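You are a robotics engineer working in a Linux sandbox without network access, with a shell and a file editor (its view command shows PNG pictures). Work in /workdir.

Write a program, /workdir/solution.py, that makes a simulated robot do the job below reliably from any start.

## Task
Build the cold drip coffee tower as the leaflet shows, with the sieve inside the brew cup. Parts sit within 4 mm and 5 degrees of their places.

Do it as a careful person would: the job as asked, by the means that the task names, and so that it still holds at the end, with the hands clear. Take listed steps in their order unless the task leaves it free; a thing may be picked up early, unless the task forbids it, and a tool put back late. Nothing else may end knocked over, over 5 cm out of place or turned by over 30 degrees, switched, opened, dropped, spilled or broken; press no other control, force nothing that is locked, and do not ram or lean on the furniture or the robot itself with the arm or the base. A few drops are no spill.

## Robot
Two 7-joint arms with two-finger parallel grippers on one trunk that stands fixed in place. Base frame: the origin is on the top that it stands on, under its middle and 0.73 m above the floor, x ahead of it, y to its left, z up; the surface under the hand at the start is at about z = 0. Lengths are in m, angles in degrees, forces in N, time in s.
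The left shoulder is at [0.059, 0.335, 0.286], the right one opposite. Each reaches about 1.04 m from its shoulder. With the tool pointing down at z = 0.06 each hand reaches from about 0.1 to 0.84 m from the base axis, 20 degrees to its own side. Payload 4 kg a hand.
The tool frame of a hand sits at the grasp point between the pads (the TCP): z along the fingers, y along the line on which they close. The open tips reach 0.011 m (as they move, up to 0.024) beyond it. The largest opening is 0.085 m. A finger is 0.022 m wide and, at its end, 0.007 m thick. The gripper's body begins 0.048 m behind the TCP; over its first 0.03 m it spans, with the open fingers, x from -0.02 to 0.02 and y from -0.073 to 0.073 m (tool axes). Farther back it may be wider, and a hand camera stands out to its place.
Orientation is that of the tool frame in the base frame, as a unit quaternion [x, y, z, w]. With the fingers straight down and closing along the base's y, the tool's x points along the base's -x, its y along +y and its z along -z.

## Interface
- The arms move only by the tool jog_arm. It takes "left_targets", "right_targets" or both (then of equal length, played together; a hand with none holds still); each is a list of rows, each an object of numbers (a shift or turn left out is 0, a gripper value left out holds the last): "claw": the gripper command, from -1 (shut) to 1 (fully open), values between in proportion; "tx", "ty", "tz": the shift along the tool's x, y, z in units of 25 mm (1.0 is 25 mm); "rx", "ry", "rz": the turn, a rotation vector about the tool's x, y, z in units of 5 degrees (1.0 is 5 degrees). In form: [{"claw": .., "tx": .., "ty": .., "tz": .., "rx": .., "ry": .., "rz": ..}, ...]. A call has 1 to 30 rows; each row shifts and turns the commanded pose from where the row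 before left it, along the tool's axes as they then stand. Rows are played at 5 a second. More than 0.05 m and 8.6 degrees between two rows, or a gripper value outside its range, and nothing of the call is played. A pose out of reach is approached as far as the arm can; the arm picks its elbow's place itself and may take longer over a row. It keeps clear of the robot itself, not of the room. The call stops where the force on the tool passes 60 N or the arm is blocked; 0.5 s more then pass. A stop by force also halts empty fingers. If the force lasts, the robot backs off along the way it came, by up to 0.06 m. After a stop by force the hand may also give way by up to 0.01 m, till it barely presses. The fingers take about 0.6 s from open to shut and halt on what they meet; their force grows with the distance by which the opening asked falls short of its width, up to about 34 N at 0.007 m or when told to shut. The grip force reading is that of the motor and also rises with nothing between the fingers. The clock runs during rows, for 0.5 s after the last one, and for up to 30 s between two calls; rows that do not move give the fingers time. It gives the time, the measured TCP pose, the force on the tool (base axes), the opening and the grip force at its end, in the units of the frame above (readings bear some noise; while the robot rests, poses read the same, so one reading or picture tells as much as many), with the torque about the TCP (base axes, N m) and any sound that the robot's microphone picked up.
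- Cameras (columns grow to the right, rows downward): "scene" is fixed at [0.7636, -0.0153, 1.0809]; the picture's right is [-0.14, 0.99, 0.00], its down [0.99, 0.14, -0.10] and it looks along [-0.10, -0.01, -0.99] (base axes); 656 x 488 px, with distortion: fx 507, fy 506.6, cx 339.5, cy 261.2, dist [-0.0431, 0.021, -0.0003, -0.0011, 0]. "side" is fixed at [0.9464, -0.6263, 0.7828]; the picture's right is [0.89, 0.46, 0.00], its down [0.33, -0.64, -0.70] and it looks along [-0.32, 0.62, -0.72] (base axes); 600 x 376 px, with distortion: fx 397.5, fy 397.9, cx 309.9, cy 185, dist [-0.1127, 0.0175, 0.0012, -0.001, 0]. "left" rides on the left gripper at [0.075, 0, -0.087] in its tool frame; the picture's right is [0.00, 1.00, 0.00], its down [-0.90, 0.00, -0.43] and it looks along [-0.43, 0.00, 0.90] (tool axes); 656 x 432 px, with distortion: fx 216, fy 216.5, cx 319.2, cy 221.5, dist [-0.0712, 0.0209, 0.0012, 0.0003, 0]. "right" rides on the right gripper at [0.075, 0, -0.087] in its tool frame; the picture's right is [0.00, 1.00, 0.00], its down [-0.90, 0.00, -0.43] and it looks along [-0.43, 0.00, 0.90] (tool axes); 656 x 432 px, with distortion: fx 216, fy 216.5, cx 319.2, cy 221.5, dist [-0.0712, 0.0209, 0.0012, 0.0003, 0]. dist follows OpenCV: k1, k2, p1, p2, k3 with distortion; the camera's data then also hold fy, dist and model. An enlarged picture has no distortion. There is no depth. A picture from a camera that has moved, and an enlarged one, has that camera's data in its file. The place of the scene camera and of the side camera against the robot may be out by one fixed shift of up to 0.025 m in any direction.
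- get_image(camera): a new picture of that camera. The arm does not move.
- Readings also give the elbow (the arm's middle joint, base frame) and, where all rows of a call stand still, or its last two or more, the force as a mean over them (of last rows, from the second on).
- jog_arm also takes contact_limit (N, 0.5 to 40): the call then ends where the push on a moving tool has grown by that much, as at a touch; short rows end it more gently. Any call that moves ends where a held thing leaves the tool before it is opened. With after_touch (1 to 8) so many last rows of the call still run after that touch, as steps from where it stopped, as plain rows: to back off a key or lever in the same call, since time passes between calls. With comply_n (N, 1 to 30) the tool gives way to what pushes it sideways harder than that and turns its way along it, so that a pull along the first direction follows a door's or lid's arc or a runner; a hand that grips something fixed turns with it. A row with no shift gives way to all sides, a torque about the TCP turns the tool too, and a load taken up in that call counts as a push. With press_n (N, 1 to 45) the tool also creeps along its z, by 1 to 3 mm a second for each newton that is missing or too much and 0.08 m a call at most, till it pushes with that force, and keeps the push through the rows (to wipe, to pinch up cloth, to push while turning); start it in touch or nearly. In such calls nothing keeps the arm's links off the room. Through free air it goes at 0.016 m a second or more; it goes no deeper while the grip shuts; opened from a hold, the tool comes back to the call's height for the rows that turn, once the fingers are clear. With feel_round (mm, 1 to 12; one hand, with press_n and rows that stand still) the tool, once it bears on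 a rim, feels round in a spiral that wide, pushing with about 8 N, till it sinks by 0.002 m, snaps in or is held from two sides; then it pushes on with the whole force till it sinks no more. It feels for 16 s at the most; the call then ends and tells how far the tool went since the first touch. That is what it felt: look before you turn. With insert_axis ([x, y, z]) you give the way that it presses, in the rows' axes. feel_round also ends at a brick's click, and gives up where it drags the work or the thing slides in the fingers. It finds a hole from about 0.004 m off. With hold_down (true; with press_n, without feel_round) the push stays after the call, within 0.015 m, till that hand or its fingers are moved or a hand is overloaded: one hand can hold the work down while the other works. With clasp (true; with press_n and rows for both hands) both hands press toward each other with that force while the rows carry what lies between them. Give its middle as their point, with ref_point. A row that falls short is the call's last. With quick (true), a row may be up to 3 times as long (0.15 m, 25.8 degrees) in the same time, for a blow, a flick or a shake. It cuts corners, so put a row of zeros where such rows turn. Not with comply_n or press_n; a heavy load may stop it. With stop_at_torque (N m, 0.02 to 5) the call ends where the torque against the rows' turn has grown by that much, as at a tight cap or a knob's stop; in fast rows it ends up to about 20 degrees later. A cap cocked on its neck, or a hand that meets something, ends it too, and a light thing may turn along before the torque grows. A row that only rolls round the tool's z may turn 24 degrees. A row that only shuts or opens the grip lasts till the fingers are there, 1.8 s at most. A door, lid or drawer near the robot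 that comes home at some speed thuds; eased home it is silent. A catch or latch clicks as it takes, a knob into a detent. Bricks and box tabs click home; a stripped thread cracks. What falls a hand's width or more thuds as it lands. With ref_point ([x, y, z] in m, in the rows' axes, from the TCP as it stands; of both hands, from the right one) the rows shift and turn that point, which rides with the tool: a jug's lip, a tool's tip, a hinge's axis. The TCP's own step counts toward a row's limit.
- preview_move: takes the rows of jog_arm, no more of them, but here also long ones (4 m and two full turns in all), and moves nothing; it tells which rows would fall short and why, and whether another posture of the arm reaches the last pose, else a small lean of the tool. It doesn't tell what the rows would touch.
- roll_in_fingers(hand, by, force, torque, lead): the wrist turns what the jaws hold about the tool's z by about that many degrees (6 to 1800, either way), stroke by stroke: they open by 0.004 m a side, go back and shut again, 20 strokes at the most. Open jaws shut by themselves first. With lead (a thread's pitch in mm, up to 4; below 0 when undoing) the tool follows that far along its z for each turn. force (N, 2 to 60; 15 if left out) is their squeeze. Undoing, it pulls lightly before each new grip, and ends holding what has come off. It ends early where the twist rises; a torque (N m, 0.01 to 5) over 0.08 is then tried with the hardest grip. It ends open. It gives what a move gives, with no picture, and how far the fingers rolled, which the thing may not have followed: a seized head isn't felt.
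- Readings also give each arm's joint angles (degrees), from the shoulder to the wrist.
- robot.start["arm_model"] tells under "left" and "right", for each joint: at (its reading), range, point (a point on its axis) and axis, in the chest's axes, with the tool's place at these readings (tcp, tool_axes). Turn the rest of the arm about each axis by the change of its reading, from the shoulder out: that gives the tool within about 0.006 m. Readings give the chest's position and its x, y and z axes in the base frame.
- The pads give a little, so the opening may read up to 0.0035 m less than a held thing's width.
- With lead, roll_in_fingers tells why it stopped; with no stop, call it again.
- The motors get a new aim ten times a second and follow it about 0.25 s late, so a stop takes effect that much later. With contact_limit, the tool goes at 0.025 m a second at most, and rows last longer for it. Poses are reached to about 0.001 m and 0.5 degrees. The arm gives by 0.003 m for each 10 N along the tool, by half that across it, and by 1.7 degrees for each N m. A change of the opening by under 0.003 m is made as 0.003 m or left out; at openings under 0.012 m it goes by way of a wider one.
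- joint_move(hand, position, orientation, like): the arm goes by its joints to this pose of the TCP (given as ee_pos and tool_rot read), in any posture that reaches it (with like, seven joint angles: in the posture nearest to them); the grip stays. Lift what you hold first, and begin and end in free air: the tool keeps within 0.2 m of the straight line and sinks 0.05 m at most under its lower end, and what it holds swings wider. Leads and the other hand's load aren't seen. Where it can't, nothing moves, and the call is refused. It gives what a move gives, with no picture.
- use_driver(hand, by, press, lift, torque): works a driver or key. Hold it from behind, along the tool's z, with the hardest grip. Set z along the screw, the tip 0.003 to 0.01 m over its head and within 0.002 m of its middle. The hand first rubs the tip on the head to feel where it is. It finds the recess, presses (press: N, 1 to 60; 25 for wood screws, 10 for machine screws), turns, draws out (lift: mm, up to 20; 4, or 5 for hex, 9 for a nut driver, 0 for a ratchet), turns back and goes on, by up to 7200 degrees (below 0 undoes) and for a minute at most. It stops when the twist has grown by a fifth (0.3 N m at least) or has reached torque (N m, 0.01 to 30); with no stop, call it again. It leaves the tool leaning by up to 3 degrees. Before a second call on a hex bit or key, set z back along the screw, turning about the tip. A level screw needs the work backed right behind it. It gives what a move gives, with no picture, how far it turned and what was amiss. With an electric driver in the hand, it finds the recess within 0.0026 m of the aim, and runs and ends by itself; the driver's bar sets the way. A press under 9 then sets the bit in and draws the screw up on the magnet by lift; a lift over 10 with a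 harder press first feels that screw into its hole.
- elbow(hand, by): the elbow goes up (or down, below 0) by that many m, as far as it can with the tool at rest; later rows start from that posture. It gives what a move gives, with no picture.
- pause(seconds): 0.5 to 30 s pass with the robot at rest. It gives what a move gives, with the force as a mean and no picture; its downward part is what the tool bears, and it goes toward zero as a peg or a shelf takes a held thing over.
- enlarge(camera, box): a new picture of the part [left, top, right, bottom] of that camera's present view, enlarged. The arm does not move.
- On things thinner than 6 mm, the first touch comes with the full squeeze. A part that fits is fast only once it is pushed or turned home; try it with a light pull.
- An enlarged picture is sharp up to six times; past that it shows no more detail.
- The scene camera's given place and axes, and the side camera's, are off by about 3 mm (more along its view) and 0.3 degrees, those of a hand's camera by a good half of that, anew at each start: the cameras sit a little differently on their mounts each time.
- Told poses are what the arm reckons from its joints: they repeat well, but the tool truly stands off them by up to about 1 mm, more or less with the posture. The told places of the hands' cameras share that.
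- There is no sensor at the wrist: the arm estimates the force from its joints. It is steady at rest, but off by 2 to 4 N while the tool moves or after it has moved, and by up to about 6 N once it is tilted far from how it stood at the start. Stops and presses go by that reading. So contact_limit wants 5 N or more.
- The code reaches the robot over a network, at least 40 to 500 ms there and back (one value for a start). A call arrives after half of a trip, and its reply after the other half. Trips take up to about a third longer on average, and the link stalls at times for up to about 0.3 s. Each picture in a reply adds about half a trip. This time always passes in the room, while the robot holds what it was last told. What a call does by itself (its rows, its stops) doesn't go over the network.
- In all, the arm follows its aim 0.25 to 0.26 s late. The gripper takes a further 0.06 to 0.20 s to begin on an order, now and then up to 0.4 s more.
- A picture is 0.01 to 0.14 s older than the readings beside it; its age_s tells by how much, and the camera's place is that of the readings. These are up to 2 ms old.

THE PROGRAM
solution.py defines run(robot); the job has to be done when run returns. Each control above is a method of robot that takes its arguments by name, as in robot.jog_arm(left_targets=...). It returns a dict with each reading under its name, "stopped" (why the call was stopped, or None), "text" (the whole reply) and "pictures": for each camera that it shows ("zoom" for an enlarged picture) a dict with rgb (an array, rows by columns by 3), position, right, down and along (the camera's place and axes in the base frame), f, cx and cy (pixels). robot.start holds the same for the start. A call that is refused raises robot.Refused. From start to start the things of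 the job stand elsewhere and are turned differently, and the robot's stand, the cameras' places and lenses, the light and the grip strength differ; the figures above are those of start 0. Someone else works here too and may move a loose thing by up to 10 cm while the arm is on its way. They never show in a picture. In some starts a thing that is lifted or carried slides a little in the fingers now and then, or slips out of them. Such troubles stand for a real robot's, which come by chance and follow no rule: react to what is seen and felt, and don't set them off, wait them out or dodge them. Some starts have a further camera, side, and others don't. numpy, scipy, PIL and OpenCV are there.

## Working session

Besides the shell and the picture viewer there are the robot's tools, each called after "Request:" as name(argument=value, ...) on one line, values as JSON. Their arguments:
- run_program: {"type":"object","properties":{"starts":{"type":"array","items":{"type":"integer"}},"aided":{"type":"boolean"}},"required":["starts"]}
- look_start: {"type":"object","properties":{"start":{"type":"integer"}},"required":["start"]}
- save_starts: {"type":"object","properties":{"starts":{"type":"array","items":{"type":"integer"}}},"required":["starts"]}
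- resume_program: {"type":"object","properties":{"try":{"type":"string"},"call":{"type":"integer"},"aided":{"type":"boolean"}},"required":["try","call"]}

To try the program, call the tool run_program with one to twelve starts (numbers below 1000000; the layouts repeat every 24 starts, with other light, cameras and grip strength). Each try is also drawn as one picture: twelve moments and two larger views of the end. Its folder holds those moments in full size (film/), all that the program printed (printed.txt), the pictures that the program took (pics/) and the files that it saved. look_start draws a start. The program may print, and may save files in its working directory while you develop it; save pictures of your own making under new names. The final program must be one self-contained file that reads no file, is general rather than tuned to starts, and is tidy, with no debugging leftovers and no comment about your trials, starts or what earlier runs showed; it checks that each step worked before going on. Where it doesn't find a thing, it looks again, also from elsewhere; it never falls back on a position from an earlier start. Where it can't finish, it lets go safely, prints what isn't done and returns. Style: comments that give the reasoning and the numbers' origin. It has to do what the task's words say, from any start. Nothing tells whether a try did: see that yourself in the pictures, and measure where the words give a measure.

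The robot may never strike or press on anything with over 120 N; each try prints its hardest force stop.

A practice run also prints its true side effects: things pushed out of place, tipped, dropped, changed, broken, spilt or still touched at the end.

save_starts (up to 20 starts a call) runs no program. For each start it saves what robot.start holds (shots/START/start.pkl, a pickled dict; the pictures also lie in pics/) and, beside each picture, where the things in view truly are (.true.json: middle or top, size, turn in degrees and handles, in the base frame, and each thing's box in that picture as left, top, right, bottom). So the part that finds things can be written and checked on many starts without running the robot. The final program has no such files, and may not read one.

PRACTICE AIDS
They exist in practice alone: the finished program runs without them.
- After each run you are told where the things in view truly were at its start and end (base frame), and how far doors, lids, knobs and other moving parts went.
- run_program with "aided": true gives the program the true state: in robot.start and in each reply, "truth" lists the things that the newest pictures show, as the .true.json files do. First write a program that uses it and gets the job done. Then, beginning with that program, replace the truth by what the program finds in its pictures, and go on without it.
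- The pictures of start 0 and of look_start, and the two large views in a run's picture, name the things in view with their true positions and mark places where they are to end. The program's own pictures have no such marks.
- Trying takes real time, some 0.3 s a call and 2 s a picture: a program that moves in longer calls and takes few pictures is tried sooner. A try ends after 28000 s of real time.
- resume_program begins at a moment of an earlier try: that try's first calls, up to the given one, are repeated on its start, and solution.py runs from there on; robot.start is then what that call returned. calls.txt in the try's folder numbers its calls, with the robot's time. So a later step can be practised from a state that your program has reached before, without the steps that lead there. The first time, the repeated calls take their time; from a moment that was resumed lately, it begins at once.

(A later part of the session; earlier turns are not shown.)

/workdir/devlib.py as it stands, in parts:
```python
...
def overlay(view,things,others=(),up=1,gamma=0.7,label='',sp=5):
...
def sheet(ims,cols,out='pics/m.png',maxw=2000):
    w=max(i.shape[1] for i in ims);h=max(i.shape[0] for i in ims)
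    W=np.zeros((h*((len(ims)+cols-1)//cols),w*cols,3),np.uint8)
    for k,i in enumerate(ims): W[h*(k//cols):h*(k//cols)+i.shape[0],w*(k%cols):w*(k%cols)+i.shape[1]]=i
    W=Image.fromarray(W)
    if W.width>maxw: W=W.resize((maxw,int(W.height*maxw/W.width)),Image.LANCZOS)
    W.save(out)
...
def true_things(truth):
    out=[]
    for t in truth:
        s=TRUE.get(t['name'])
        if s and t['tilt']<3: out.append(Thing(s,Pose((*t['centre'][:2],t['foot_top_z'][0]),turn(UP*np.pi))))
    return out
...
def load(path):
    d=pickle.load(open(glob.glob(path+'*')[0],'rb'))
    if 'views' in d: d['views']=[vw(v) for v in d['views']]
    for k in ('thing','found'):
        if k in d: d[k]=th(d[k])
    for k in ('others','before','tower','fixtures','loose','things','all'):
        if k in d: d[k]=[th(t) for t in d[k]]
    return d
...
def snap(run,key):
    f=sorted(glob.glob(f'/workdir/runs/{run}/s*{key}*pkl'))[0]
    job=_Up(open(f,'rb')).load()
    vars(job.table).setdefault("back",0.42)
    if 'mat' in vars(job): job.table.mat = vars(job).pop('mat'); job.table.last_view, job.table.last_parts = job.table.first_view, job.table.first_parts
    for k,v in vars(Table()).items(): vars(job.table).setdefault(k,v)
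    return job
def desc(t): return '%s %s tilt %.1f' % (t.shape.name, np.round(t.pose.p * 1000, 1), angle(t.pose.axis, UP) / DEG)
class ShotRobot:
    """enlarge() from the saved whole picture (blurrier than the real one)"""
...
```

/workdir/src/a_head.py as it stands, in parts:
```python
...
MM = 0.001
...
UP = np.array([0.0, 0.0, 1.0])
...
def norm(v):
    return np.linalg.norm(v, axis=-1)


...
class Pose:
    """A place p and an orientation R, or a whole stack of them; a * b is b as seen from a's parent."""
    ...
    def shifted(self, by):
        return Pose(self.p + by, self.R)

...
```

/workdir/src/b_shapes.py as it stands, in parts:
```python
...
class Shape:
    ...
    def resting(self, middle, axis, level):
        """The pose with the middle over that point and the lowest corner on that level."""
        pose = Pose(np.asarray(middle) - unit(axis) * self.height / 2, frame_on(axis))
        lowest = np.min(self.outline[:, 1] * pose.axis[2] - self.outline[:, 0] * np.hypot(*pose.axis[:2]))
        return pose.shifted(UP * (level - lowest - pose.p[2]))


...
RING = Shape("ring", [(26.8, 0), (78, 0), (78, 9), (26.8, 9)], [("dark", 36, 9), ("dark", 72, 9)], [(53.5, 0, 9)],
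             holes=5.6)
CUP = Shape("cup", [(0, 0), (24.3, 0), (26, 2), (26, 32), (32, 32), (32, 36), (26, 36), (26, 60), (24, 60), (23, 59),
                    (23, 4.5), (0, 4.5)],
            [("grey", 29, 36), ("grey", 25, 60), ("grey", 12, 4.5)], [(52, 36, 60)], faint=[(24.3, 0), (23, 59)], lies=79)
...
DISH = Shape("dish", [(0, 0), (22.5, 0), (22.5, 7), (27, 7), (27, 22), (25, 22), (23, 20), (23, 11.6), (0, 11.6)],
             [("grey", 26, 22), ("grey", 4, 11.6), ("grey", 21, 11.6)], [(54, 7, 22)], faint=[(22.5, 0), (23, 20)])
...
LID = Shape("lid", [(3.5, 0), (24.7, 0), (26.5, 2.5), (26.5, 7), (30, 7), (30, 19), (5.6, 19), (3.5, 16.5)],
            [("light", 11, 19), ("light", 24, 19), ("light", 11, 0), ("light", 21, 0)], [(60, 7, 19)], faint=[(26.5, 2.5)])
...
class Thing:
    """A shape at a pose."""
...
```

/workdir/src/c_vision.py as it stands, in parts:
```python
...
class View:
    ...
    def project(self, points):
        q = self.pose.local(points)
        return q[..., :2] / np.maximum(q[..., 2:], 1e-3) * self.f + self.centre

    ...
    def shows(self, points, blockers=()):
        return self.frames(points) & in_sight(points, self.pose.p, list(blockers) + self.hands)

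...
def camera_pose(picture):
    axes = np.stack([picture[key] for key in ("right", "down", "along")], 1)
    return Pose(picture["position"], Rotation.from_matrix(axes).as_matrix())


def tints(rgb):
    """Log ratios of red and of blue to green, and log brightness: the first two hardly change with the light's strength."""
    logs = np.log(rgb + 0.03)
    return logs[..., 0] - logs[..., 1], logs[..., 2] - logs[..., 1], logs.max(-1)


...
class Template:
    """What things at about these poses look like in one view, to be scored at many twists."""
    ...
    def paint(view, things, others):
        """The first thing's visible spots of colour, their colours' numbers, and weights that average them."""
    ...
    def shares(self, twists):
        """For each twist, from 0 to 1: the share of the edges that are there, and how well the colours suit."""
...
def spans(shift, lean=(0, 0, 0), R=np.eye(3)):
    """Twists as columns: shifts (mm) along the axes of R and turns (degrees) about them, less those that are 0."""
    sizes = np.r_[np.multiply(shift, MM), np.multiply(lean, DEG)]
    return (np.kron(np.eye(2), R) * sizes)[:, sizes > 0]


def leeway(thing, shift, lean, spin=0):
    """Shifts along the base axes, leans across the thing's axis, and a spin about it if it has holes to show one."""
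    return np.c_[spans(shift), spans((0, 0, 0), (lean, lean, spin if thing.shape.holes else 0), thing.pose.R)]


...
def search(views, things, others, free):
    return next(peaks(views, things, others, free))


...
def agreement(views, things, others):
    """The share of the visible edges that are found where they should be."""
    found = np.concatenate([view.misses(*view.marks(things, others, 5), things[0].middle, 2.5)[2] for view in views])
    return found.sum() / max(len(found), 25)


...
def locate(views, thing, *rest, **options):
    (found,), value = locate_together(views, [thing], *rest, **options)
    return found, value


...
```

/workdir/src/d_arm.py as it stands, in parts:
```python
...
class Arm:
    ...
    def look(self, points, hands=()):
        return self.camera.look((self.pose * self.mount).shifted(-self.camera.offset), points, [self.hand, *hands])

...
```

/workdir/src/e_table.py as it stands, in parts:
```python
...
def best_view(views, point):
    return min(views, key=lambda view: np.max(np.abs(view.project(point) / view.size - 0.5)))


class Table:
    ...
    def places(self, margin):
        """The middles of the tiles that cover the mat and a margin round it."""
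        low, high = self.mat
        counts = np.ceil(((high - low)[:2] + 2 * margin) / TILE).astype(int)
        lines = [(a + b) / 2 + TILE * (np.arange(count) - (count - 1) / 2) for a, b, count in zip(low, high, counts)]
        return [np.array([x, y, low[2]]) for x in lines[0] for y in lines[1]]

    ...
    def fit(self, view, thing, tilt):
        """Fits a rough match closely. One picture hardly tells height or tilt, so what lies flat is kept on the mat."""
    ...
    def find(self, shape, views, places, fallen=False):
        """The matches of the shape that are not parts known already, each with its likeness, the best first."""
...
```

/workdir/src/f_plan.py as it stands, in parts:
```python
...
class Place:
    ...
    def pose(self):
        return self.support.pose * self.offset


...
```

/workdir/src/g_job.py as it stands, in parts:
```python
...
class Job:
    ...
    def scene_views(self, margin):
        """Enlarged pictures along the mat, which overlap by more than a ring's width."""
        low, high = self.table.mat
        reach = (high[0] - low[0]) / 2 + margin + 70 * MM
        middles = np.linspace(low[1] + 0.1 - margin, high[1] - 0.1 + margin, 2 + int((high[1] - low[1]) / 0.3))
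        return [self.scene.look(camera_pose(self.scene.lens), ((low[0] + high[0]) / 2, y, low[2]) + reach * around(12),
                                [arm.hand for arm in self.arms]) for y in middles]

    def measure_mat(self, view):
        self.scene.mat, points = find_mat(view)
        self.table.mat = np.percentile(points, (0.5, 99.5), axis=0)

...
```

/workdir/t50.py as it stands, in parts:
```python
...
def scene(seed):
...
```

```bash
cd /workdir; sed -n 8,24p runs/052_start304/log.txt | cut -c1-200; sed -n 129,175p runs/052_start304/log.txt | cut -c1-230; sed -n 70,120p devlib.py
```

```text
  69.6     dish [568.  152.9   8. ] tilt 0.0 0.55
  69.6     lid [713.2 117.3   8. ] tilt 0.0 0.83
  69.6     sieve [727.2 -53.2   8.9] tilt 0.0 0.52
  69.6     long post [ 692.7 -395.3    8. ] tilt 0.0 0.85
  69.6     long post [ 693.2 -275.3    8. ] tilt 0.0 0.80
  69.6     long post [ 693.  -335.2    8. ] tilt 0.0 0.77
  69.6     short post [695.9 223.1   8. ] tilt 0.0 0.87
  69.6     short post [696.2 282.8   8. ] tilt 0.0 0.83
  69.6     short post [696.5 342.4   8. ] tilt 0.0 0.82
  69.6     rod [703.3  26.4   8. ] tilt 0.0 0.67
  69.6 SNAP s0033_ready.pkl
  69.6   confirm - [('ring', 0.86), ('ring', 0.86), ('reservoir', 0.68), ('carafe', 0.59), ('dish', 0.6), ('lid', 0.79), ('sieve', 0.58), ('long post', 0.8), ('long post', 0.8), ('long post', 0.78), (
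  69.6 FIND d001 cup 20.0s scene changes False
  69.6       cup [ 588.3 -190.3   71.5] tilt 180.0 0.62 credit [1.]
  69.6       cup [ 433.1 -131.4   33.3] tilt 79.0 0.61 credit [1.]
  69.6       cup [ 431.3 -161.8   33.3] tilt 79.0 0.57 credit [1.]
  69.6       cup [438.2 -91.3  33.3] tilt 79.0 0.52 credit [1.]
 404.5 PLACED ring [549.6 -24.6 144. ] tilt 0.0 off [-0.1   0.14] cpu 6 real 464
 404.5 SNAP s0247_step5.pkl
 412.9     move right [ 0.42 -0.52  0.34] err 2.0 mm 0.49 deg j [-11  13  22  86  -5  82  63] pred [  4  82 -62] strain 0.00
 412.9   confirm - [('ring', 0.86), ('reservoir', 0.66), ('dish', 0.62), ('lid', 0.79), ('sieve', 0.59), ('short post', 0.85), ('short post', 0.8), ('short post', 0.76), ('rod', 0.41), ('cup', 0.82)]  []
 412.9 CHOOSE None 0.7s
 420.8   locate d034 cup [ 592.  -187.8   75.3] tilt 174.4 moved [0.01 0.01 0.07] 0.1deg agr [0.61 0.72] shifts [0. 0. 0.] [0. 0. 0.] 0.3s
 420.8   locate d035 cup [ 611.1 -169.3   33.3] tilt 79.0 moved [-0.04  0.08  0.  ] 0.1deg agr [0.29 0.28] shifts [0. 0. 0.] [0. 0. 0.] 0.2s
 420.8   inspected cup [ 592.  -187.8   75.3] tilt 174.4 0.66
 420.8   VERIFY True cup [ 592.  -187.8   75.3] tilt 174.4
 420.8 CHOOSE None 0.6s
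 420.8 CHOOSE ('right', 'cup [ 589.9 -229.8    8. ] tilt 0.0', 'tilt 0', array([ 0.  ,  0.  , 58.22]), 'slack', 0.008, 'cost 0.85') 0.0s
 420.8 CHOOSE None 0.5s
 420.8 CHOOSE ('right', 'cup [ 619.4 -229.8   33.3] tilt 79.0', 'tilt 45', array([-8.05,  0.  , 59.55]), 'slack', 0.008, 'cost 4.02') 0.2s
 420.8 CHOOSE None 0.6s
 420.8 CHOOSE ('right', 'cup [ 610.7 -250.6   33.3] tilt 79.0', 'tilt 45', array([ 8.05,  0.  , 59.55]), 'slack', 0.008, 'cost 4.02') 0.5s
 420.8 CHOOSE None 0.6s
 420.8 CHOOSE ('right', 'cup [ 630.7 -209.    33.3] tilt 79.0', 'tilt 30', array([ 2.86,  0.  , 60.45]), 'slack', 0.008, 'cost 2.68') 0.1s
 420.8 CHOOSE None 0.6s
 420.8 CHOOSE ('right', 'cup [ 609.9 -259.2   33.3] tilt 79.0', 'tilt 60', array([-11.95,   0.  ,  58.36]), 'slack', 0.008, 'cost 5.25') 0.5s
 420.8 CHOOSE None 0.6s
 420.8 CHOOSE ('right', 'cup [ 609.9 -200.3   33.3] tilt 79.0', 'tilt 30', array([ 2.86,  0.  , 60.45]), 'slack', 0.008, 'cost 2.68') 0.1s
 420.8 CHOOSE None 0.6s
 420.8 ASIDE False cup [ 592.  -187.8   75.3] tilt 174.4 -> cup [ 592.  -187.8   75.3] tilt 174.4 [] 5.0s
 420.8 SHOVE cup [ 592.  -187.8   75.3] tilt 174.4 [-0.07 -0.07 -1.  ] ('left', array([ 551.89, -160.06,   14.37]), array([ 54.97, -24.04,   0.  ]), array([ 0.42, -0.  , -0.91])) 1.5s
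 434.3   grip left 0.0 -> 0.0 23.3
 440.2     ELBOW left 18 -> 10 tool moved 0.4 mm 0.10 deg dt 1.2 
 449.0   feel left left 1.3 F [-1.7  1.1 -0.6] j [51 58 -7 71 39 43 33] 
 452.9   feel left left 2.4 F [-2.9  0.   1.7] j [48 65 -9 54 37 50 41] 
 452.9       TRUTH steel brew cup [ 632. -211.   38.] tilt 0
 456.1 TROUBLE the cup had to be pushed into the open
 456.1 SNAP s0269_survey.pkl
 462.9   confirm - [('ring', 0.87), ('reservoir', 0.66), ('dish', 0.63), ('lid', 0.79), ('sieve', 0.58), ('short post', 0.85), ('short post', 0.8), ('short post', 0.77), ('rod', 0.41)]  []
 462.9 FIND d036 cup 12.6s scene changes 2296
 462.9       cup [ 630.6 -211.8   71.1] tilt 180.0 0.61 credit [1.]
 462.9       cup [ 638.5 -208.2   68.9] tilt 180.0 0.51 credit [1.]
 462.9       cup [ 661.2 -193.9   61.3] tilt 118.8 0.43 credit [1.]
 462.9       cup [ 626.8 -195.5   61.1] tilt 120.9 0.42 credit [1.]
 462.9       cup [ 623.4 -196.6   61.2] tilt 112.6 0.41 credit [1.]
 482.6   locate d037 cup [ 633.  -207.4   68.8] tilt 172.3 moved [ 0.06 -0.06  0.08] 0.2deg agr [0.59 0.57] shifts [0. 0. 0.] [0. 0. 0.] 0.3s
 482.6   locate d038 cup [ 642.1 -183.6   33.3] tilt 79.0 moved [ 0.13 -0.05  0.  ] 0.1deg agr [0.29 0.3 ] shifts [0. 0. 0.] [0. 0. 0.] 0.2s
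 482.6   inspected cup [ 633.  -207.4   68.8] tilt 172.3 0.58
 482.6   VERIFY True cup [ 633.  -207.4   68.8] tilt 172.3
 482.6 CHOOSE None 0.6s
 488.7   locate d039 cup [ 633.7 -208.2   70.4] tilt 172.9 moved [ 0.01 -0.   -0.01] 0.1deg agr [0.63 0.59] shifts [0. 0. 0.] [0. 0. 0.] 0.2s
 488.7   locate d040 cup [ 647.2 -186.3   33.3] tilt 79.0 moved [-0.04 -0.03  0.  ] 0.1deg agr [0.28 0.32] shifts [0. 0. 0.] [0. 0. 0.] 0.2s
 488.7   inspected cup [ 633.7 -208.2   70.4] tilt 172.9 0.61
 488.7   VERIFY True cup [ 633.7 -208.2   70.4] tilt 172.9
    for k in ('thing','found'):
        if k in d: d[k]=th(d[k])
    for k in ('others','before','tower','fixtures','loose','things','all'):
        if k in d: d[k]=[th(t) for t in d[k]]
    return d
def zoom(run,n,cam):
    p=json.load(open(f'/workdir/runs/{run}/pics/{n:03d}_zoom.json')); p={k:np.array(v) if isinstance(v,list) else v for k,v in p.items()}
    p['rgb']=np.array(Image.open(f'/workdir/runs/{run}/pics/{n:03d}_zoom.png').convert('RGB')); return View(p,cam)
def blank(name='left'):
    c=Cam(); c.name=name; c.error=np.zeros(6); c.offset=np.zeros(3); c.mat=np.array([.62,.66,.59]); return c
import io
class _Up(pickle.Unpickler):
    def find_class(self,m,n): return Trouble if n=='Refused' else super().find_class(m,n)
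    def persistent_load(self, i):
        if i[0] == 'robot': return None
        if i[0] == 'refused': return Trouble
        if i[0] == 'zip': return np.frombuffer(__import__('zlib').decompress(i[1]),np.uint8).reshape(i[2])/np.float32(255)
        if i[0] == 'image': return np.zeros(i[1], np.uint8)
        if i[0] == 'class': return globals()[i[1]]
        return next(s for s in globals().values() if isinstance(s, Shape) and s.name == i[1])
def snap(run,key):
    f=sorted(glob.glob(f'/workdir/runs/{run}/s*{key}*pkl'))[0]
    job=_Up(open(f,'rb')).load()
    vars(job.table).setdefault("back",0.42)
    if 'mat' in vars(job): job.table.mat = vars(job).pop('mat'); job.table.last_view, job.table.last_parts = job.table.first_view, job.table.first_parts
    for k,v in vars(Table()).items(): vars(job.table).setdefault(k,v)
    return job
def desc(t): return '%s %s tilt %.1f' % (t.shape.name, np.round(t.pose.p * 1000, 1), angle(t.pose.axis, UP) / DEG)
class ShotRobot:
    """enlarge() from the saved whole picture (blurrier than the real one)"""
    def __init__(s,n):
        s.start=pickle.load(open(f'/workdir/shots/{n}/start.pkl','rb')); s.truth=json.load(open(f'/workdir/shots/{n}/pics/000_scene.true.json'))['things']; s.Refused=Trouble
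    def enlarge(s,camera,box):
        p=dict(s.start['pictures'][camera]); h,w=p['rgb'].shape[:2]; up=min(w/(box[2]-box[0]),h/(box[3]-box[1]))
        K=np.array([[p['f'],0,p['cx']],[0,p.get('fy',p['f']),p['cy']],[0,0,1]])
        N=np.array([[p['f']*up,0,(p['cx']+.5-(box[0]+box[2])/2)*up+w/2-.5],[0,p['f']*up,(p['cy']+.5-(box[1]+box[3])/2)*up+h/2-.5],[0,0,1]])
        m=cv2.initUndistortRectifyMap(K,np.array(p.get('dist',[0]*5),float),None,N,(w,h),cv2.CV_32FC1)
        p.update(rgb=cv2.remap(np.asarray(p['rgb']),*m,cv2.INTER_CUBIC),f=N[0,0],cx=N[0,2],cy=N[1,2]); return dict(pictures=dict(zoom=p))
```

```bash
cd /workdir; sed -n 1,8p runs/052_start304/log.txt | cut -c1-200; sed -n 24,32p runs/052_start304/log.txt | cut -c1-200; cat > t60.py <<'EOF'
from devlib import *
d=load('runs/052_start304/d001'); views=d['views']
job=snap('052_start304','ready'); T=job.table
true=Thing(CUP,Pose((0.59,-0.19,T.level)))
v=best_view(views,true.middle)
def crop(im,v,t,up,m=70):
    c=(v.project(t.middle)*up).astype(int); return im[max(c[1]-m*up,0):c[1]+m*up,max(c[0]-m*up,0):c[0]+m*up]
ims=[crop(overlay(v,[],up=3,gamma=1),v,true,3)]
for t,tilt in((true,0),(Thing(CUP,CUP.resting(true.middle,-UP,T.level)),180)):
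    f=T.fit(v,t,tilt); o=T.tower+T.loose
    col=Template(v,[f],o,MM,True).shares(np.zeros((1,6)))[1][0]
    print(desc(f),'agr',agreement([v],[f],o),'col',col)
    ims.append(crop(overlay(v,[f],o,up=3,gamma=1,sp=3),v,true,3))
for t,val in T.find(CUP,views,T.places(0))[:5]: print(desc(t),val)
d=load('runs/052_start304/d034')
for v in d['views']:
    for t in (d['found'],true):
        f,_=locate(d['views'],t,d['others'],leeway(t,(4,4,4),3),leeway(t,(2,2,2),2))
        col=Template(v,[f],d['others'],MM,True).shares(np.zeros((1,6)))[1][0]
        print(desc(f),'agr',agreement([v],[f],d['others']),'col',col)
        ims.append(overlay(v,[f],d['others'],gamma=1))
sheet(ims,4)
EOF
python t60.py
```

```text
  35.5 calibrate left base [549.9 -25.    8.4] tilt 0.0 [-0.6   0.07 -0.33] [-0.22 -0.1   0.01] [0.85 0.92 0.87 0.91] [-0.02 -0.02  0.26] [-0.02  0.09 -0.24] [ 0.12 -0.06 -0.18] [-0.09 -0.    0.15]
  62.4 calibrate right base [549.7 -25.4   7.6] tilt 0.0 [ 2.49 -1.38 -3.59] [-0.18  0.03 -0.07] [0.85 0.94 0.86 0.86] [-0.06  0.12  0.11] [ 0.13  0.   -0.12] [-0.15  0.06  0.  ] [ 0.09 -0.21  0.02]
  69.6 gather 8.7s missing ['cup'] stand None
  69.6     ring [525.8 295.5  11.6] tilt 0.0 0.84
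  69.6     ring [ 522.6 -345.6   14.5] tilt 0.0 0.80
  69.6     reservoir [481.  139.7   8. ] tilt 0.0 0.79
  69.6     carafe [ 462.8 -204.5    8. ] tilt 0.0 0.53
  69.6     dish [568.  152.9   8. ] tilt 0.0 0.55
  69.6       cup [438.2 -91.3  33.3] tilt 79.0 0.52 credit [1.]
  69.6       cup [ 433.  -114.6   33.3] tilt 79.0 0.50 credit [1.]
 106.3   locate d002 cup [ 591.9 -188.1   74.5] tilt 174.9 moved [0.66 0.04 4.63] 3.6deg agr [0.59 0.72] shifts [0. 0. 0.] [0. 0. 0.] 0.2s
 106.3   locate d003 cup [ 613.8 -172.7   33.3] tilt 79.0 moved [-0.02  0.07  0.  ] 0.1deg agr [0.27 0.31] shifts [0. 0. 0.] [0. 0. 0.] 0.2s
 106.3   inspected cup [ 591.9 -188.1   74.5] tilt 174.9 0.66
 106.3   VERIFY True cup [ 591.9 -188.1   74.5] tilt 174.9
 106.3 CHOOSE ('right', 'carafe [ 463.1 -204.7    8. ] tilt 0.0', 'tilt 0', array([ 0.  ,  0.  , 85.77]), 'slack', 0.008, 'cost 0.05') 0.4s
 109.6   grip right 62.0 -> 62.4 0.0
 114.1   locate d004 carafe [ 459.  -207.2    7.4] tilt 0.6 moved [-3.68 -2.3  -0.57] 0.6deg agr [0.81 0.8 ] shifts [0. 0. 0.] [0. 0. 0.] 0.3s
cup [ 589.1 -189.8    8.7] tilt 0.0 agr 0.7762273055171326 col 0.5184258706039853
cup [ 588.5 -190.4   70.7] tilt 180.0 agr 0.7675830197284478 col 1.0
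cup [ 589.2 -189.8    8.7] tilt 0.0 0.40625557511945753
cup [ 599.4 -185.4    8. ] tilt 0.0 0.30318643021400815
cup [534.  278.8   8. ] tilt 0.0 0.13597268713330177
cup [ 530.8 -334.6    8. ] tilt 0.0 0.12547321059219008
cup [ 523.6 -347.2    8.5] tilt 0.0 0.11665389306924197
cup [ 592.  -187.8   75.4] tilt 174.4 agr 0.6057237989381885 col 1.0
cup [ 589.8 -190.     8.3] tilt 0.2 agr 0.786517163891554 col 0.8556042103855697
cup [ 592.  -187.8   75.4] tilt 174.4 agr 0.7212929962077134 col 1.0
cup [ 589.8 -190.     8.3] tilt 0.2 agr 0.8761522189255274 col 0.8731123709976674
```

View /workdir/pics/m.png

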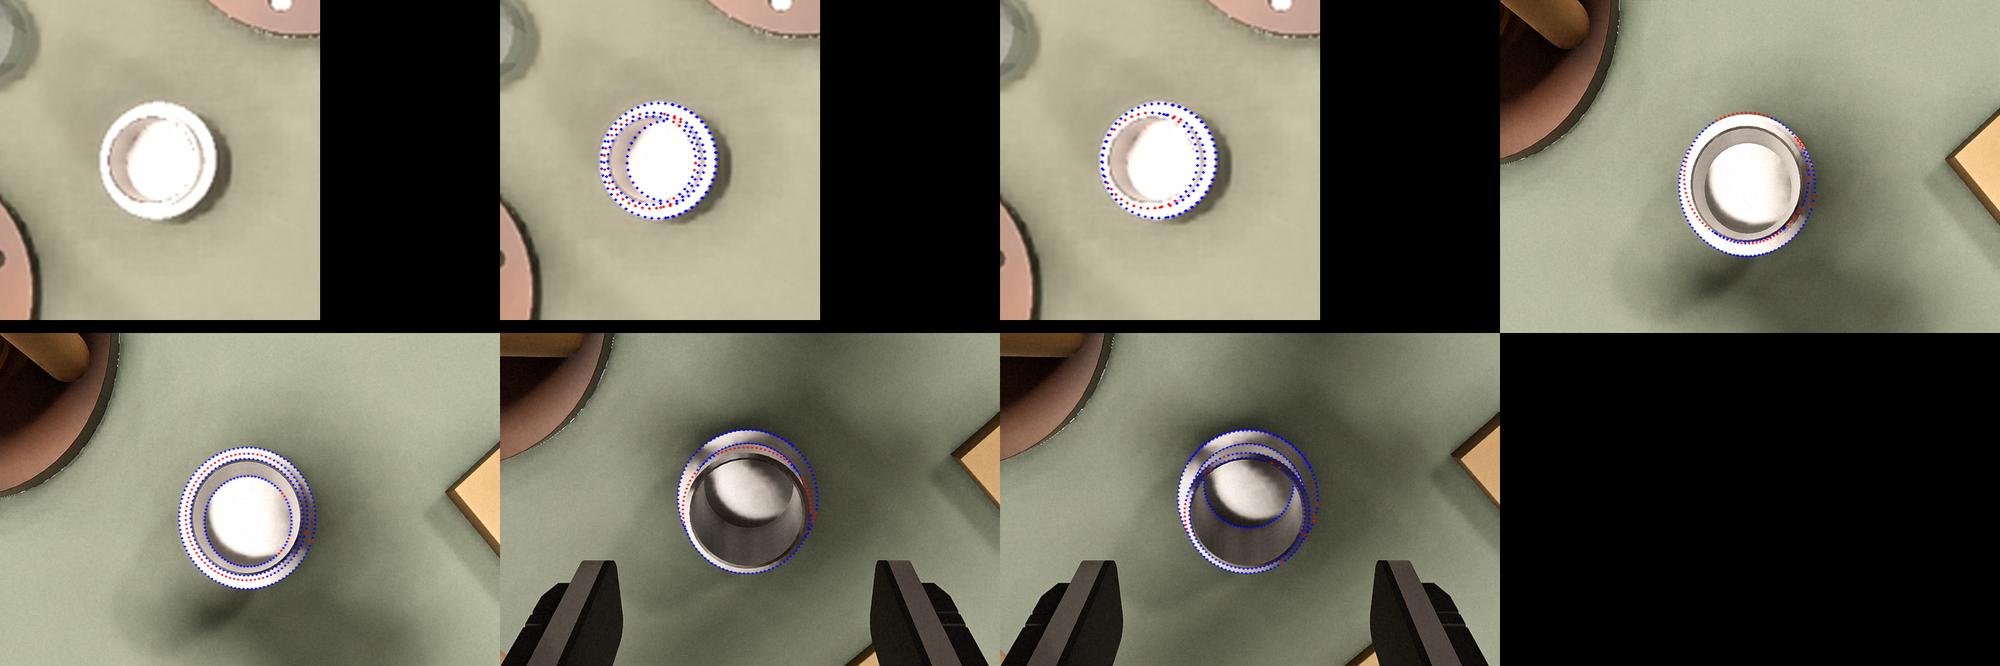

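```bash
cd /workdir; for r in runs/0{2[5-9],3,4,5}*; do [ -f $r/printed.txt ] && grep -q -E "slipped|slid" $r/printed.txt && ! grep -q "FORCED" $r/log.txt 2>/dev/null && echo "$r: $(grep -E 'slipped|slid' $r/printed.txt | sed 's/Trouble: the //; s/ out of the fingers.//' | tr '\n' ';')"; done; cat bench.py; ls shots | wc -l
```

```text
runs/026_start107: ring slipped;rod slipped;
runs/026_start109: short post slipped;short post slipped;short post slipped;
runs/026_start111: ring slipped;
runs/029_start130: sieve slipped;
runs/029_start133: short post slipped;
runs/029_start148: ring slipped;ring slipped;dish slipped;dish slipped;
runs/029_start155: ring slipped;
runs/032_start140: short post slipped;
runs/032_start141: carafe slipped;cup slipped;ring slipped;rod slipped;
runs/032_start142: sieve slipped;reservoir slipped;
runs/033_start225: cup slipped;
runs/033_start229: long post slipped;
runs/037_start249: ring slipped;
runs/039_start270: short post slipped;
runs/039_start272: carafe slipped;
runs/040_start277: sieve slipped;
runs/042_start288: long post has slid far in the fingers.;
runs/042_start292: ring slipped;ring slipped;
runs/042_start297: short post slipped;
runs/050_start288: sieve slipped;
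runs/050_start297: sieve slipped;rod slipped;
runs/051_start306: cup slipped;sieve slipped;
runs/051_start308: cup slipped;sieve slipped;
# perturb the start of each in-hand locate and see whether the same answer comes back
from devlib import *
rng=np.random.default_rng(0)
run=sys.argv[1]; ns=[int(x) for x in sys.argv[2:]]
tot=0;ok=0;T=0
for n in ns:
    d=load(f'runs/{run}/d{n:03d}'); views,others=d['views'],d['others']
    R=views[0].hands[0].pose.R; g=d['thing']
    ring=5 if g.shape.holes else 0
    coarse=spans((14,3,22),(ring,14,ring),R); fine=leeway(g,(1.5,1.5,1.5),2,2)
    cands=[]
    for s in (g,d['found']):
        for c in (spans((2,2,2),(2,2,2 if ring else 0)),coarse):
            f,v=locate(views,s,others,c,fine); f,v=locate(views,f,others,spans((1.5,1.5,1.5),(2,2,2 if ring else 0)),fine); cands.append((v,f))
    v,ref=max(cands,key=lambda c:c[0])
    res=[]
    for k in range(8):
        tw=coarse@rng.uniform(-0.9,0.9,coarse.shape[1]); t=time.time()
        f,vv=locate(views,ref.twisted(tw,ref.middle),others,coarse,fine); T+=time.time()-t
        e=max(norm(f.pose.p-ref.pose.p),norm(f.pose.at(UP*f.shape.height)-ref.pose.at(UP*f.shape.height)),angle(f.pose.axis,ref.pose.axis)*f.shape.radius)*1000
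        res.append('%.1f/%.2f'%(e,vv)); tot+=1; ok+=e<0.7
    print(n,g.shape.name,'ref %.2f'%v,(ref.middle-g.middle)*1000,'tilt %.1f'%(angle(ref.pose.axis,UP)/DEG),' '.join(res))
print(ok,tot,'%.2fs each'%(T/tot))
104
```

```bash
cd /workdir; for r in 051_start306 051_start308 050_start297 050_start288; do echo $r; grep -n -B7 -A2 pause runs/$r/calls.txt | awk '{sub(/^[0-9]+[-:]/,""); printf "%s:%s:%s ", $1,$2,substr($4,1,3)} END{print ""}'; done
```

```text
051_start306
264:459.0:enl 265:462.4:jog 266:463.6:jog 267:464.8:jog 268:466.0:jog 269:467.9:jog 270:470.2:jog 271:472.0:pau 272:475.6:jog 273:475.9:enl --:: 337:596.0:enl 338:599.4:jog 339:600.6:jog 340:602.0:jog 341:604.6:jog 342:607.4:jog 343:610.0:jog 344:611.8:pau 345:616.1:jog 346:616.4:enl 
051_start308
263:440.8:jog 264:440.9:enl 265:444.2:jog 266:445.3:jog 267:446.9:jog 268:449.4:jog 269:451.4:jog 270:453.1:pau 271:456.8:jog 272:457.0:enl --:: 344:587.5:jog 345:587.7:enl 346:588.0:enl 347:590.4:jog 348:591.5:jog 349:592.6:jog 350:598.0:jog 351:599.7:pau 352:603.6:jog 353:604.7:jog 
050_start297
354:590.7:jog 355:591.8:jog 356:593.0:jog 357:594.1:jog 358:595.5:jog 359:598.0:jog 360:600.2:jog 361:601.9:pau 362:605.5:jog 363:605.7:enl --:: 736:1230.2:enl 737:1232.9:jog 738:1233.1:enl 739:1236.4:jog 740:1237.5:jog 741:1238.9:jog 742:1240.5:jog 743:1242.2:pau 744:1244.5:jog 745:1248.7:jog 
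050_start288
363:570.2:jog 364:571.2:jog 365:572.2:jog 366:573.3:jog 367:574.5:jog 368:576.9:jog 369:578.8:jog 370:580.4:pau 371:583.9:jog 372:584.0:enl 
```

```bash
cd /workdir; python - <<'EOF'
import glob,re,numpy as np
for f in sorted(glob.glob('runs/0[2-5]*/log.txt')):
    L=open(f).read().split('\n'); held=False; out=[]
    for l in L:
        m=re.search(r'grip (\w+) 0.0 -> ([\d.]+)',l)
        if m: held=float(m[2])>3; continue
        if 'TROUBLE' in l or 'insert' in l: held=False
        m=re.search(r'locate d\d+ ([a-z ]+) \[.*moved \[(.*?)\] ([\d.]+)deg agr \[(.*?)\]',l)
        if m and held:
            v=np.array(m[2].split(),float); a=np.array(m[4].split(),float)
            if (np.linalg.norm(v)>2.5 or float(m[3])>4) and a.mean()>0.5: out.append('%s dz %.1f dxy %.1f %sdeg'%(m[1],v[2],np.hypot(*v[:2]),m[3]))
    if out and int(f[5:8])>=26: print(f[5:-8],'; '.join(out))
EOF
grep -h "CHOOSE.*sieve.*tilt 0.0'" runs/04[3-8]*/log.txt | cut -c1-150 | sed 's/.*tilt 0.0.,//' | sort | uniq -c | sort -rn | head -8; ls runs/051_start308/pics | grep png | sed -n 130,165p | tr '\n' ' '
```

```text
026_start111 ring dz -4.2 dxy 0.3 0.3deg; sieve dz -3.1 dxy 0.6 0.7deg
026_start120 reservoir dz 0.8 dxy 4.6 0.4deg; reservoir dz -0.1 dxy 3.3 0.2deg; reservoir dz -0.3 dxy 3.1 0.3deg
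029_start130 long post dz -12.6 dxy 0.4 0.4deg; cup dz -5.8 dxy 0.5 0.2deg; short post dz 2.4 dxy 0.6 0.5deg
029_start133 long post dz -29.4 dxy 0.7 0.5deg; short post dz 1.2 dxy 2.3 0.4deg
029_start137 short post dz 2.6 dxy 0.5 0.7deg
029_start148 long post dz -3.3 dxy 0.4 0.1deg
029_start155 reservoir dz -1.1 dxy 2.4 0.7deg; long post dz -9.9 dxy 0.2 0.3deg
030_start135 sieve dz 2.4 dxy 1.7 0.6deg; rod dz -2.3 dxy 1.5 0.9deg
030_start136 rod dz 3.6 dxy 1.6 1.2deg; rod dz -3.2 dxy 0.1 0.5deg
032_start140 short post dz 2.9 dxy 0.9 0.5deg
032_start141 ring dz -7.2 dxy 0.4 1.4deg; short post dz 2.5 dxy 0.2 0.1deg
032_start142 ring dz -5.6 dxy 0.9 1.1deg; short post dz 3.3 dxy 1.4 0.5deg; short post dz -4.4 dxy 0.3 0.6deg; reservoir dz -25.4 dxy 10.5 12.6deg; rod dz -6.2 dxy 5.0 4.3deg
032_start172 long post dz -12.6 dxy 0.1 0.3deg
037_start243 reservoir dz 0.8 dxy 2.8 1.2deg
037_start245 sieve dz 1.6 dxy 2.1 1.0deg
037_start246 reservoir dz 1.4 dxy 3.0 2.6deg; short post dz 3.0 dxy 0.4 0.2deg
037_start247 ring dz -5.6 dxy 2.2 0.9deg
037_start249 short post dz -6.4 dxy 0.1 0.6deg
045_start249 short post dz -0.3 dxy 4.8 0.8deg
      2  'tilt 0', array([ 0.  ,  0.  , 61.48]), 'slack', 0.008, 'cost 3.11') 4.2s
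      1  'tilt 60', array([-15.21,   0.  ,  56.74]), 'slack', 0.008, 'cost 6.71') 9.6s
      1  'tilt 60', array([-15.21,   0.  ,  56.74]), 'slack', 0.008, 'cost 6.71') 9.5s
      1  'tilt 60', array([-15.21,   0.  ,  49.24]), 'slack', 0.008, 'cost 4.01') 3.2s
      1  'tilt 30', array([ 4.74,  0.  , 54.21]), 'slack', 0.008, 'cost 1.62') 0.7s
      1  'tilt 22', array([-3.55,  0.  , 53.29]), 'slack', 0.008, 'cost 1.20') 0.4s
      1  'tilt 0', array([ 0.  ,  0.  , 61.48]), 'slack', 0.008, 'cost 3.11') 4.7s
      1  'tilt 0', array([ 0.  ,  0.  , 61.48]), 'slack', 0.008, 'cost 3.11') 4.1s
352_zoom.png 353_zoom.png 357_zoom.png 358_zoom.png 359_zoom.png 360_zoom.png 361_zoom.png 364_zoom.png 367_zoom.png 372_zoom.png 385_zoom.png 386_zoom.png 389_zoom.png 390_zoom.png 399_zoom.png 400_zoom.png 401_zoom.png 402_zoom.png 403_zoom.png 406_zoom.png 408_zoom.png 410_zoom.png 414_zoom.png 418_zoom.png 421_zoom.png 423_zoom.png 426_zoom.png 428_zoom.png 430_zoom.png 434_zoom.png 436_zoom.png 439_zoom.png 442_zoom.png 446_zoom.png 450_zoom.png 454_zoom.png 
```

```bash
cd /workdir; nproc; free -g | head -2; ls shots | sort -n | tr '\n' ' '; grep -l ShotRobot t*.py; cat $(grep -l ShotRobot t*.py | tail -1)
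```

```text
2
               total        used        free      shared  buff/cache   available
Mem:               3           0           3           0           0           3
0 1 2 3 4 5 6 7 8 9 10 11 12 13 14 15 16 17 18 19 20 21 22 23 24 25 26 27 28 29 30 31 32 33 34 35 36 37 38 39 40 41 42 43 44 45 46 47 48 49 50 51 52 53 54 55 56 57 58 59 60 61 62 63 64 65 66 67 68 69 70 71 72 73 74 75 76 77 78 79 80 81 82 83 84 85 86 87 88 89 90 91 92 93 94 95 96 97 98 99 100 101 102 103 t31.py
# finding the toppled reservoir in saved shots
from devlib import *
def one(n):
    r=ShotRobot(n); truth=r.truth; J=Job(r); T=J.table; t0=time.time()
    J.measure_mat(J.scene.look(camera_pose(J.scene.lens))); V=J.scene_views(0); places=J.places(0)
    base,val=T.find(BASE,V,places); T.begin(Thing(BASE,base.pose.raised_to(MAT)))
    T.gather(V,places); T.note_fixtures(V,places)
    if RESERVOIR in T.missing():
        x,val=T.find(RESERVOIR,V,places,FALLEN); T.loose.append(x)
    tr=[x for x in truth if 'water' in x['name']][0]
    off=np.mean([min((np.array(x["centre"])-t.middle for x in truth if "centre" in x),key=norm) for t in T.loose if t.shape in (RING,CUP,LID)],0)*(1,1,0)
    t=[t for t in T.loose if t.shape is RESERVOIR][0]
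    return f"{n} {n%24} true tilt {tr['tilt']} {desc(t)} err {(t.middle+off-tr['centre'])*1000} like {likeness([best_view(V,t.middle)],t,T.things(t)):.2f} stand {T.stand is not None} missing {[s.name for s in T.missing()]} {time.time()-t0:.0f}s"
np.set_printoptions(precision=0)
for n in range(104):
    if n%24 in(0,4,11) and os.path.exists(f'shots/{n}'):
        try: print(one(n),flush=True)
        except Exception as e: print(n,repr(e))
```

Request:
save_starts(starts=[304,5000,5001,5002,5003,5004,5005,5006,5007,5008,5009,5010,5011,5012,5013,5014,5015,5016,5017,5018])

```text
shots/304: start.pkl, pics/000_scene.true.json, pics/000_right.true.json, pics/000_left.true.json, pics/000_side.true.json
shots/5000: start.pkl, pics/000_scene.true.json, pics/000_right.true.json, pics/000_left.true.json, pics/000_side.true.json
shots/5001: start.pkl, pics/000_scene.true.json, pics/000_right.true.json, pics/000_left.true.json, pics/000_side.true.json
shots/5002: start.pkl, pics/000_scene.true.json, pics/000_right.true.json, pics/000_left.true.json, pics/000_side.true.json
shots/5003: start.pkl, pics/000_scene.true.json, pics/000_right.true.json, pics/000_left.true.json, pics/000_side.true.json
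shots/5004: start.pkl, pics/000_scene.true.json, pics/000_right.true.json, pics/000_left.true.json, pics/000_side.true.json
shots/5005: start.pkl, pics/000_scene.true.json, pics/000_right.true.json, pics/000_left.true.json, pics/000_side.true.json
shots/5006: start.pkl, pics/000_scene.true.json, pics/000_right.true.json, pics/000_left.true.json, pics/000_side.true.json
shots/5007: start.pkl, pics/000_scene.true.json, pics/000_right.true.json, pics/000_left.true.json, pics/000_side.true.json
shots/5008: start.pkl, pics/000_scene.true.json, pics/000_right.true.json, pics/000_left.true.json, pics/000_side.true.json
shots/5009: start.pkl, pics/000_scene.true.json, pics/000_right.true.json, pics/000_left.true.json, pics/000_side.true.json
shots/5010: start.pkl, pics/000_scene.true.json, pics/000_right.true.json, pics/000_left.true.json, pics/000_side.true.json
shots/5011: start.pkl, pics/000_scene.true.json, pics/000_right.true.json, pics/000_left.true.json, pics/000_side.true.json
shots/5012: start.pkl, pics/000_scene.true.json, pics/000_right.true.json, pics/000_left.true.json, pics/000_side.true.json
shots/5013: start.pkl, pics/000_scene.true.json, pics/000_right.true.json, pics/000_left.true.json, pics/000_side.true.json
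shots/5014: start.pkl, pics/000_scene.true.json, pics/000_right.true.json, pics/000_left.true.json, pics/000_side.true.json
shots/5015: start.pkl, pics/000_scene.true.json, pics/000_right.true.json, pics/000_left.true.json, pics/000_side.true.json
shots/5016: start.pkl, pics/000_scene.true.json, pics/000_right.true.json, pics/000_left.true.json, pics/000_side.true.json
shots/5017: start.pkl, pics/000_scene.true.json, pics/000_right.true.json, pics/000_left.true.json, pics/000_side.true.json
shots/5018: start.pkl, pics/000_scene.true.json, pics/000_right.true.json, pics/000_left.true.json, pics/000_side.true.json
```

```bash
cd /workdir; cat > t61.py <<'EOF'
# colour score of each standing part at its true place in the saved scene pictures
from devlib import *
import devlib
def one(n):
    r=ShotRobot(n); J=Job(r); T=J.table
    J.measure_mat(J.scene.look(camera_pose(J.scene.lens))); V=J.scene_views(0)
    things=[Thing(t.shape,Pose(t.pose.p)) for t in true_things(r.truth)]
    offs=[]
    for t in things:
        if t.shape in (RING,LID,CUP,DISH):
            v=best_view(V,t.middle); f,a=locate([v],t,(),spans((30,30,0)),spans((2,2,2)),True,1)
            if a>0.6: offs.append(f.middle-t.middle)
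    off=np.median(offs,0); out=[]
    things=[Thing(t.shape,t.pose.shifted(off)) for t in things]
    for t in things:
        v=best_view(V,t.middle); o=[x for x in things if x is not t]
        if v.shows(t.skin,o).mean()<0.6: continue
        f,a=locate([v],t,o,spans((4,4,0)),spans((2,2,2)),True,1)
        sp=Template.paint(v,[f],o); px=np.clip(v.project(sp[0]).astype(int),0,v.size-1)
        rgb=cv2.GaussianBlur(v.rgb,(0,0),0.6)[px[:,1],px[:,0]]
        out.append((n,t.shape.name,a,Template(v,[f],o,MM,True).shares(np.zeros((1,6)))[1][0],rgb,J.scene.mat))
    return out
R=[]
for n in sorted(map(int,os.listdir('shots'))):
    try: R+=one(n)
    except Exception as e: print(n,repr(e))
pickle.dump(R,open('pics/t61.pkl','wb'))
for s in dict.fromkeys(r[1] for r in R):
    X=sorted([(r[2]*r[3],r[2],r[3],r[0]) for r in R if r[1]==s])
    print('%-11s n %d'%(s,len(X)),'like pct',np.percentile([x[0] for x in X],(5,25,50)).round(2),'col pct',np.percentile([x[2] for x in X],(0,5,25,50)).round(2),'worst',' '.join('%d:%.2f*%.2f'%(x[3],x[1],x[2]) for x in X[:6]))
EOF
time python t61.py
```

```text
long post   n 326 like pct [0.49 0.56 0.61] col pct [0.81 0.9  0.97 0.99] worst 3:0.40*1.00 61:0.42*1.00 61:0.45*0.99 3:0.45*1.00 10:0.45*1.00 70:0.45*1.00
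short post  n 327 like pct [0.4  0.48 0.55] col pct [0.51 0.71 0.81 0.85] worst 2:0.55*0.51 33:0.53*0.59 88:0.44*0.77 33:0.50*0.71 5003:0.45*0.81 88:0.45*0.80
ring        n 218 like pct [0.52 0.61 0.66] col pct [0.99 1.   1.   1.  ] worst 57:0.46*1.00 10:0.47*1.00 46:0.48*1.00 4:0.48*1.00 24:0.49*1.00 61:0.49*1.00
carafe      n 109 like pct [0.32 0.42 0.51] col pct [0.51 0.66 0.81 0.98] worst 23:0.50*0.51 16:0.40*0.72 62:0.43*0.66 70:0.43*0.68 5003:0.48*0.63 69:0.47*0.68
cup         n 109 like pct [0.51 0.57 0.62] col pct [0.82 0.93 0.99 1.  ] worst 39:0.41*1.00 70:0.43*1.00 36:0.48*1.00 3:0.49*0.99 61:0.51*0.99 75:0.62*0.82
sieve       n 109 like pct [0.41 0.5  0.54] col pct [0.75 0.81 0.97 1.  ] worst 61:0.39*0.79 39:0.33*1.00 70:0.33*1.00 36:0.35*1.00 52:0.52*0.76 76:0.54*0.75
dish        n 109 like pct [0.41 0.46 0.48] col pct [0.87 0.91 0.93 0.98] worst 70:0.33*1.00 84:0.42*0.91 39:0.39*1.00 32:0.43*0.93 24:0.41*0.99 82:0.41*1.00
lid         n 109 like pct [0.47 0.55 0.61] col pct [0.37 0.8  0.96 1.  ] worst 78:0.77*0.37 5001:0.66*0.59 39:0.60*0.67 3:0.53*0.79 70:0.57*0.77 52:0.51*0.88
rod         n 109 like pct [0.44 0.5  0.54] col pct [0.74 0.81 0.86 0.92] worst 46:0.44*0.80 10:0.47*0.83 57:0.45*0.89 11:0.49*0.84 49:0.52*0.84 56:0.53*0.83
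reservoir   n 84 like pct [0.41 0.46 0.5 ] col pct [0.85 0.95 0.97 0.98] worst 85:0.39*0.97 88:0.41*0.97 56:0.41*0.98 37:0.41*0.99 10:0.43*0.96 63:0.42*0.99
numpy/_core/fromnumeric.py:3860: RuntimeWarning: Mean of empty slice.
  return _methods._mean(a, axis=axis, dtype=dtype,
numpy/_core/_methods.py:144: RuntimeWarning: invalid value encountered in scalar divide
  ret = ret.dtype.type(ret / rcount)

real	2m47.188s
user	3m39.819s
sys	0m2.926s
```

```bash
cd /workdir; cat > t62.py <<'EOF'
from devlib import *
np.set_printoptions(precision=2)
R=pickle.load(open('pics/t61.pkl','rb'))
for s,k in (('lid',6),('cup',2),('sieve',4),('short post',3),('carafe',3),('dish',2)):
    for r in sorted([r for r in R if r[1]==s],key=lambda r:r[3])[:k]:
        rgb,mat=r[4],r[5]; red,blue,br=(a-b for a,b in zip(tints(rgb),tints(mat)))
        print(r[0],s,'%.2f'%r[3],'mat',mat,'rgb',np.percentile(rgb,(20,50,80),axis=0).ravel(),'warm',np.percentile(red-blue,(20,50,80)),'pink',np.percentile(red+blue,(20,50,80)),'br',np.percentile(br,(20,50,80)))
d=load('runs/052_start304/d001'); t=Thing(CUP,Pose((0.5891,-0.1898,0.0087))); v=best_view(d['views'],t.middle)
sp=Template.paint(v,[t],()); px=v.project(sp[0]).astype(int); rgb=v.rgb[px[:,1],px[:,0]]; mat=v.camera.mat; red,blue,br=(a-b for a,b in zip(tints(rgb),tints(mat)))
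print(304,'mat',mat,'rgb',np.percentile(rgb,(20,50,80),axis=0).ravel(),'warm',np.percentile(red-blue,(20,50,80)),'pink',np.percentile(red+blue,(20,50,80)))
EOF
python t62.py; du -sh runs; ls runs | wc -l; ls runs/*/pics/000_scene.png | wc -l; df -h /workdir | tail -1
```

```text
78 lid 0.37 mat [0.73 0.8  0.71] rgb [1.   1.   0.84 1.   1.   0.94 1.   1.   0.97] warm [0.01 0.04 0.14] pink [0.05 0.15 0.19] br [0.21 0.21 0.21]
5001 lid 0.59 mat [0.73 0.77 0.67] rgb [0.99 0.88 0.73 1.   0.92 0.77 1.   0.95 0.81] warm [0.11 0.15 0.21] pink [0.07 0.08 0.1 ] br [0.24 0.25 0.25]
39 lid 0.67 mat [0.82 0.87 0.75] rgb [1.   0.91 0.7  1.   0.98 0.77 1.   1.   0.81] warm [0.12 0.18 0.27] pink [-0.    0.01  0.04] br [0.13 0.13 0.13]
70 lid 0.77 mat [0.7  0.76 0.66] rgb [0.98 0.87 0.71 1.   0.94 0.77 1.   0.96 0.8 ] warm [0.15 0.19 0.25] pink [0.07 0.08 0.12] br [0.25 0.26 0.26]
48 lid 0.79 mat [0.66 0.67 0.6 ] rgb [0.86 0.74 0.61 0.89 0.78 0.67 0.9  0.8  0.7 ] warm [0.16 0.18 0.23] pink [0.07 0.09 0.11] br [0.24 0.27 0.28]
3 lid 0.79 mat [0.66 0.7  0.62] rgb [0.9  0.8  0.67 0.93 0.84 0.71 0.95 0.86 0.75] warm [0.17 0.19 0.22] pink [0.1  0.11 0.12] br [0.24 0.28 0.29]
75 cup 0.82 mat [0.76 0.77 0.66] rgb [1.   1.   0.98 1.   1.   1.   1.   1.   1.  ] warm [-0.14 -0.14 -0.13] pink [0.15 0.16 0.17] br [0.25 0.25 0.25]
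66 cup 0.88 mat [0.59 0.61 0.5 ] rgb [0.93 0.92 0.9  0.94 0.93 0.92 0.95 0.94 0.93] warm [-0.14 -0.13 -0.12] pink [0.18 0.2  0.21] br [0.41 0.42 0.43]
76 sieve 0.75 mat [0.63 0.68 0.58] rgb [0.82 0.81 0.78 0.92 0.92 0.83 0.99 0.99 0.85] warm [-0.05 -0.02  0.08] pink [0.06 0.16 0.18] br [0.18 0.29 0.37]
52 sieve 0.76 mat [0.65 0.69 0.61] rgb [0.83 0.82 0.8  0.91 0.92 0.87 0.99 0.99 0.88] warm [-0.04 -0.02  0.06] pink [0.06 0.14 0.16] br [0.18 0.27 0.35]
54 sieve 0.76 mat [0.6  0.64 0.56] rgb [0.78 0.77 0.74 0.9  0.9  0.84 1.   0.99 0.87] warm [-0.03 -0.01  0.09] pink [0.05 0.17 0.18] br [0.18 0.33 0.42]
89 sieve 0.78 mat [0.66 0.72 0.64] rgb [0.8  0.8  0.78 0.93 0.93 0.85 0.99 0.99 0.87] warm [-0.02 -0.01  0.13] pink [0.03 0.14 0.15] br [0.11 0.25 0.31]
2 short post 0.51 mat [0.63 0.66 0.59] rgb [0.41 0.37 0.31 0.45 0.41 0.35 0.48 0.46 0.4 ] warm [0.1  0.15 0.21] pink [0.01 0.05 0.12] br [-0.45 -0.37 -0.31]
33 short post 0.59 mat [0.6  0.64 0.55] rgb [0.25 0.26 0.19 0.5  0.48 0.42 0.55 0.52 0.46] warm [0.07 0.1  0.13] pink [-0.08  0.05  0.15] br [-0.84 -0.23 -0.14]
51 short post 0.60 mat [0.66 0.73 0.7 ] rgb [0.27 0.28 0.24 0.47 0.5  0.47 0.59 0.56 0.55] warm [0.07 0.13 0.17] pink [-0.03  0.02  0.14] br [-0.9  -0.36 -0.21]
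23 carafe 0.51 mat [0.66 0.71 0.65] rgb [0.44 0.44 0.4  0.49 0.49 0.45 0.52 0.52 0.5 ] warm [-0.03 -0.01  0.17] pink [0.05 0.08 0.11] br [-0.42 -0.32 -0.27]
5003 carafe 0.63 mat [0.61 0.64 0.57] rgb [0.37 0.38 0.35 0.41 0.41 0.39 0.44 0.44 0.41] warm [-0.04 -0.02 -0.01] pink [0.07 0.09 0.1 ] br [-0.5  -0.42 -0.36]
5014 carafe 0.64 mat [0.63 0.7  0.65] rgb [0.4  0.42 0.42 0.43 0.45 0.45 0.45 0.47 0.47] warm [-0.04 -0.03 -0.02] pink [0.09 0.1  0.12] br [-0.47 -0.41 -0.36]
25 dish 0.87 mat [0.75 0.76 0.65] rgb [0.77 0.72 0.67 0.91 0.86 0.81 0.96 0.92 0.87] warm [-0.04 -0.03 -0.  ] pink [0.1  0.15 0.15] br [0.01 0.17 0.22]
5012 dish 0.90 mat [0.56 0.61 0.56] rgb [0.56 0.56 0.56 0.69 0.69 0.68 0.77 0.78 0.78] warm [-0.02 -0.02 -0.01] pink [0.16 0.17 0.18] br [-0.07  0.12  0.24]
304 mat [0.75 0.72 0.61] rgb [1.   1.   0.99 1.   1.   1.   1.   1.   1.  ] warm [-0.19 -0.18 -0.18] pink [0.12 0.13 0.13]
19G	runs
135
90
/dev/vda        252G   21G   61G  26% /
```

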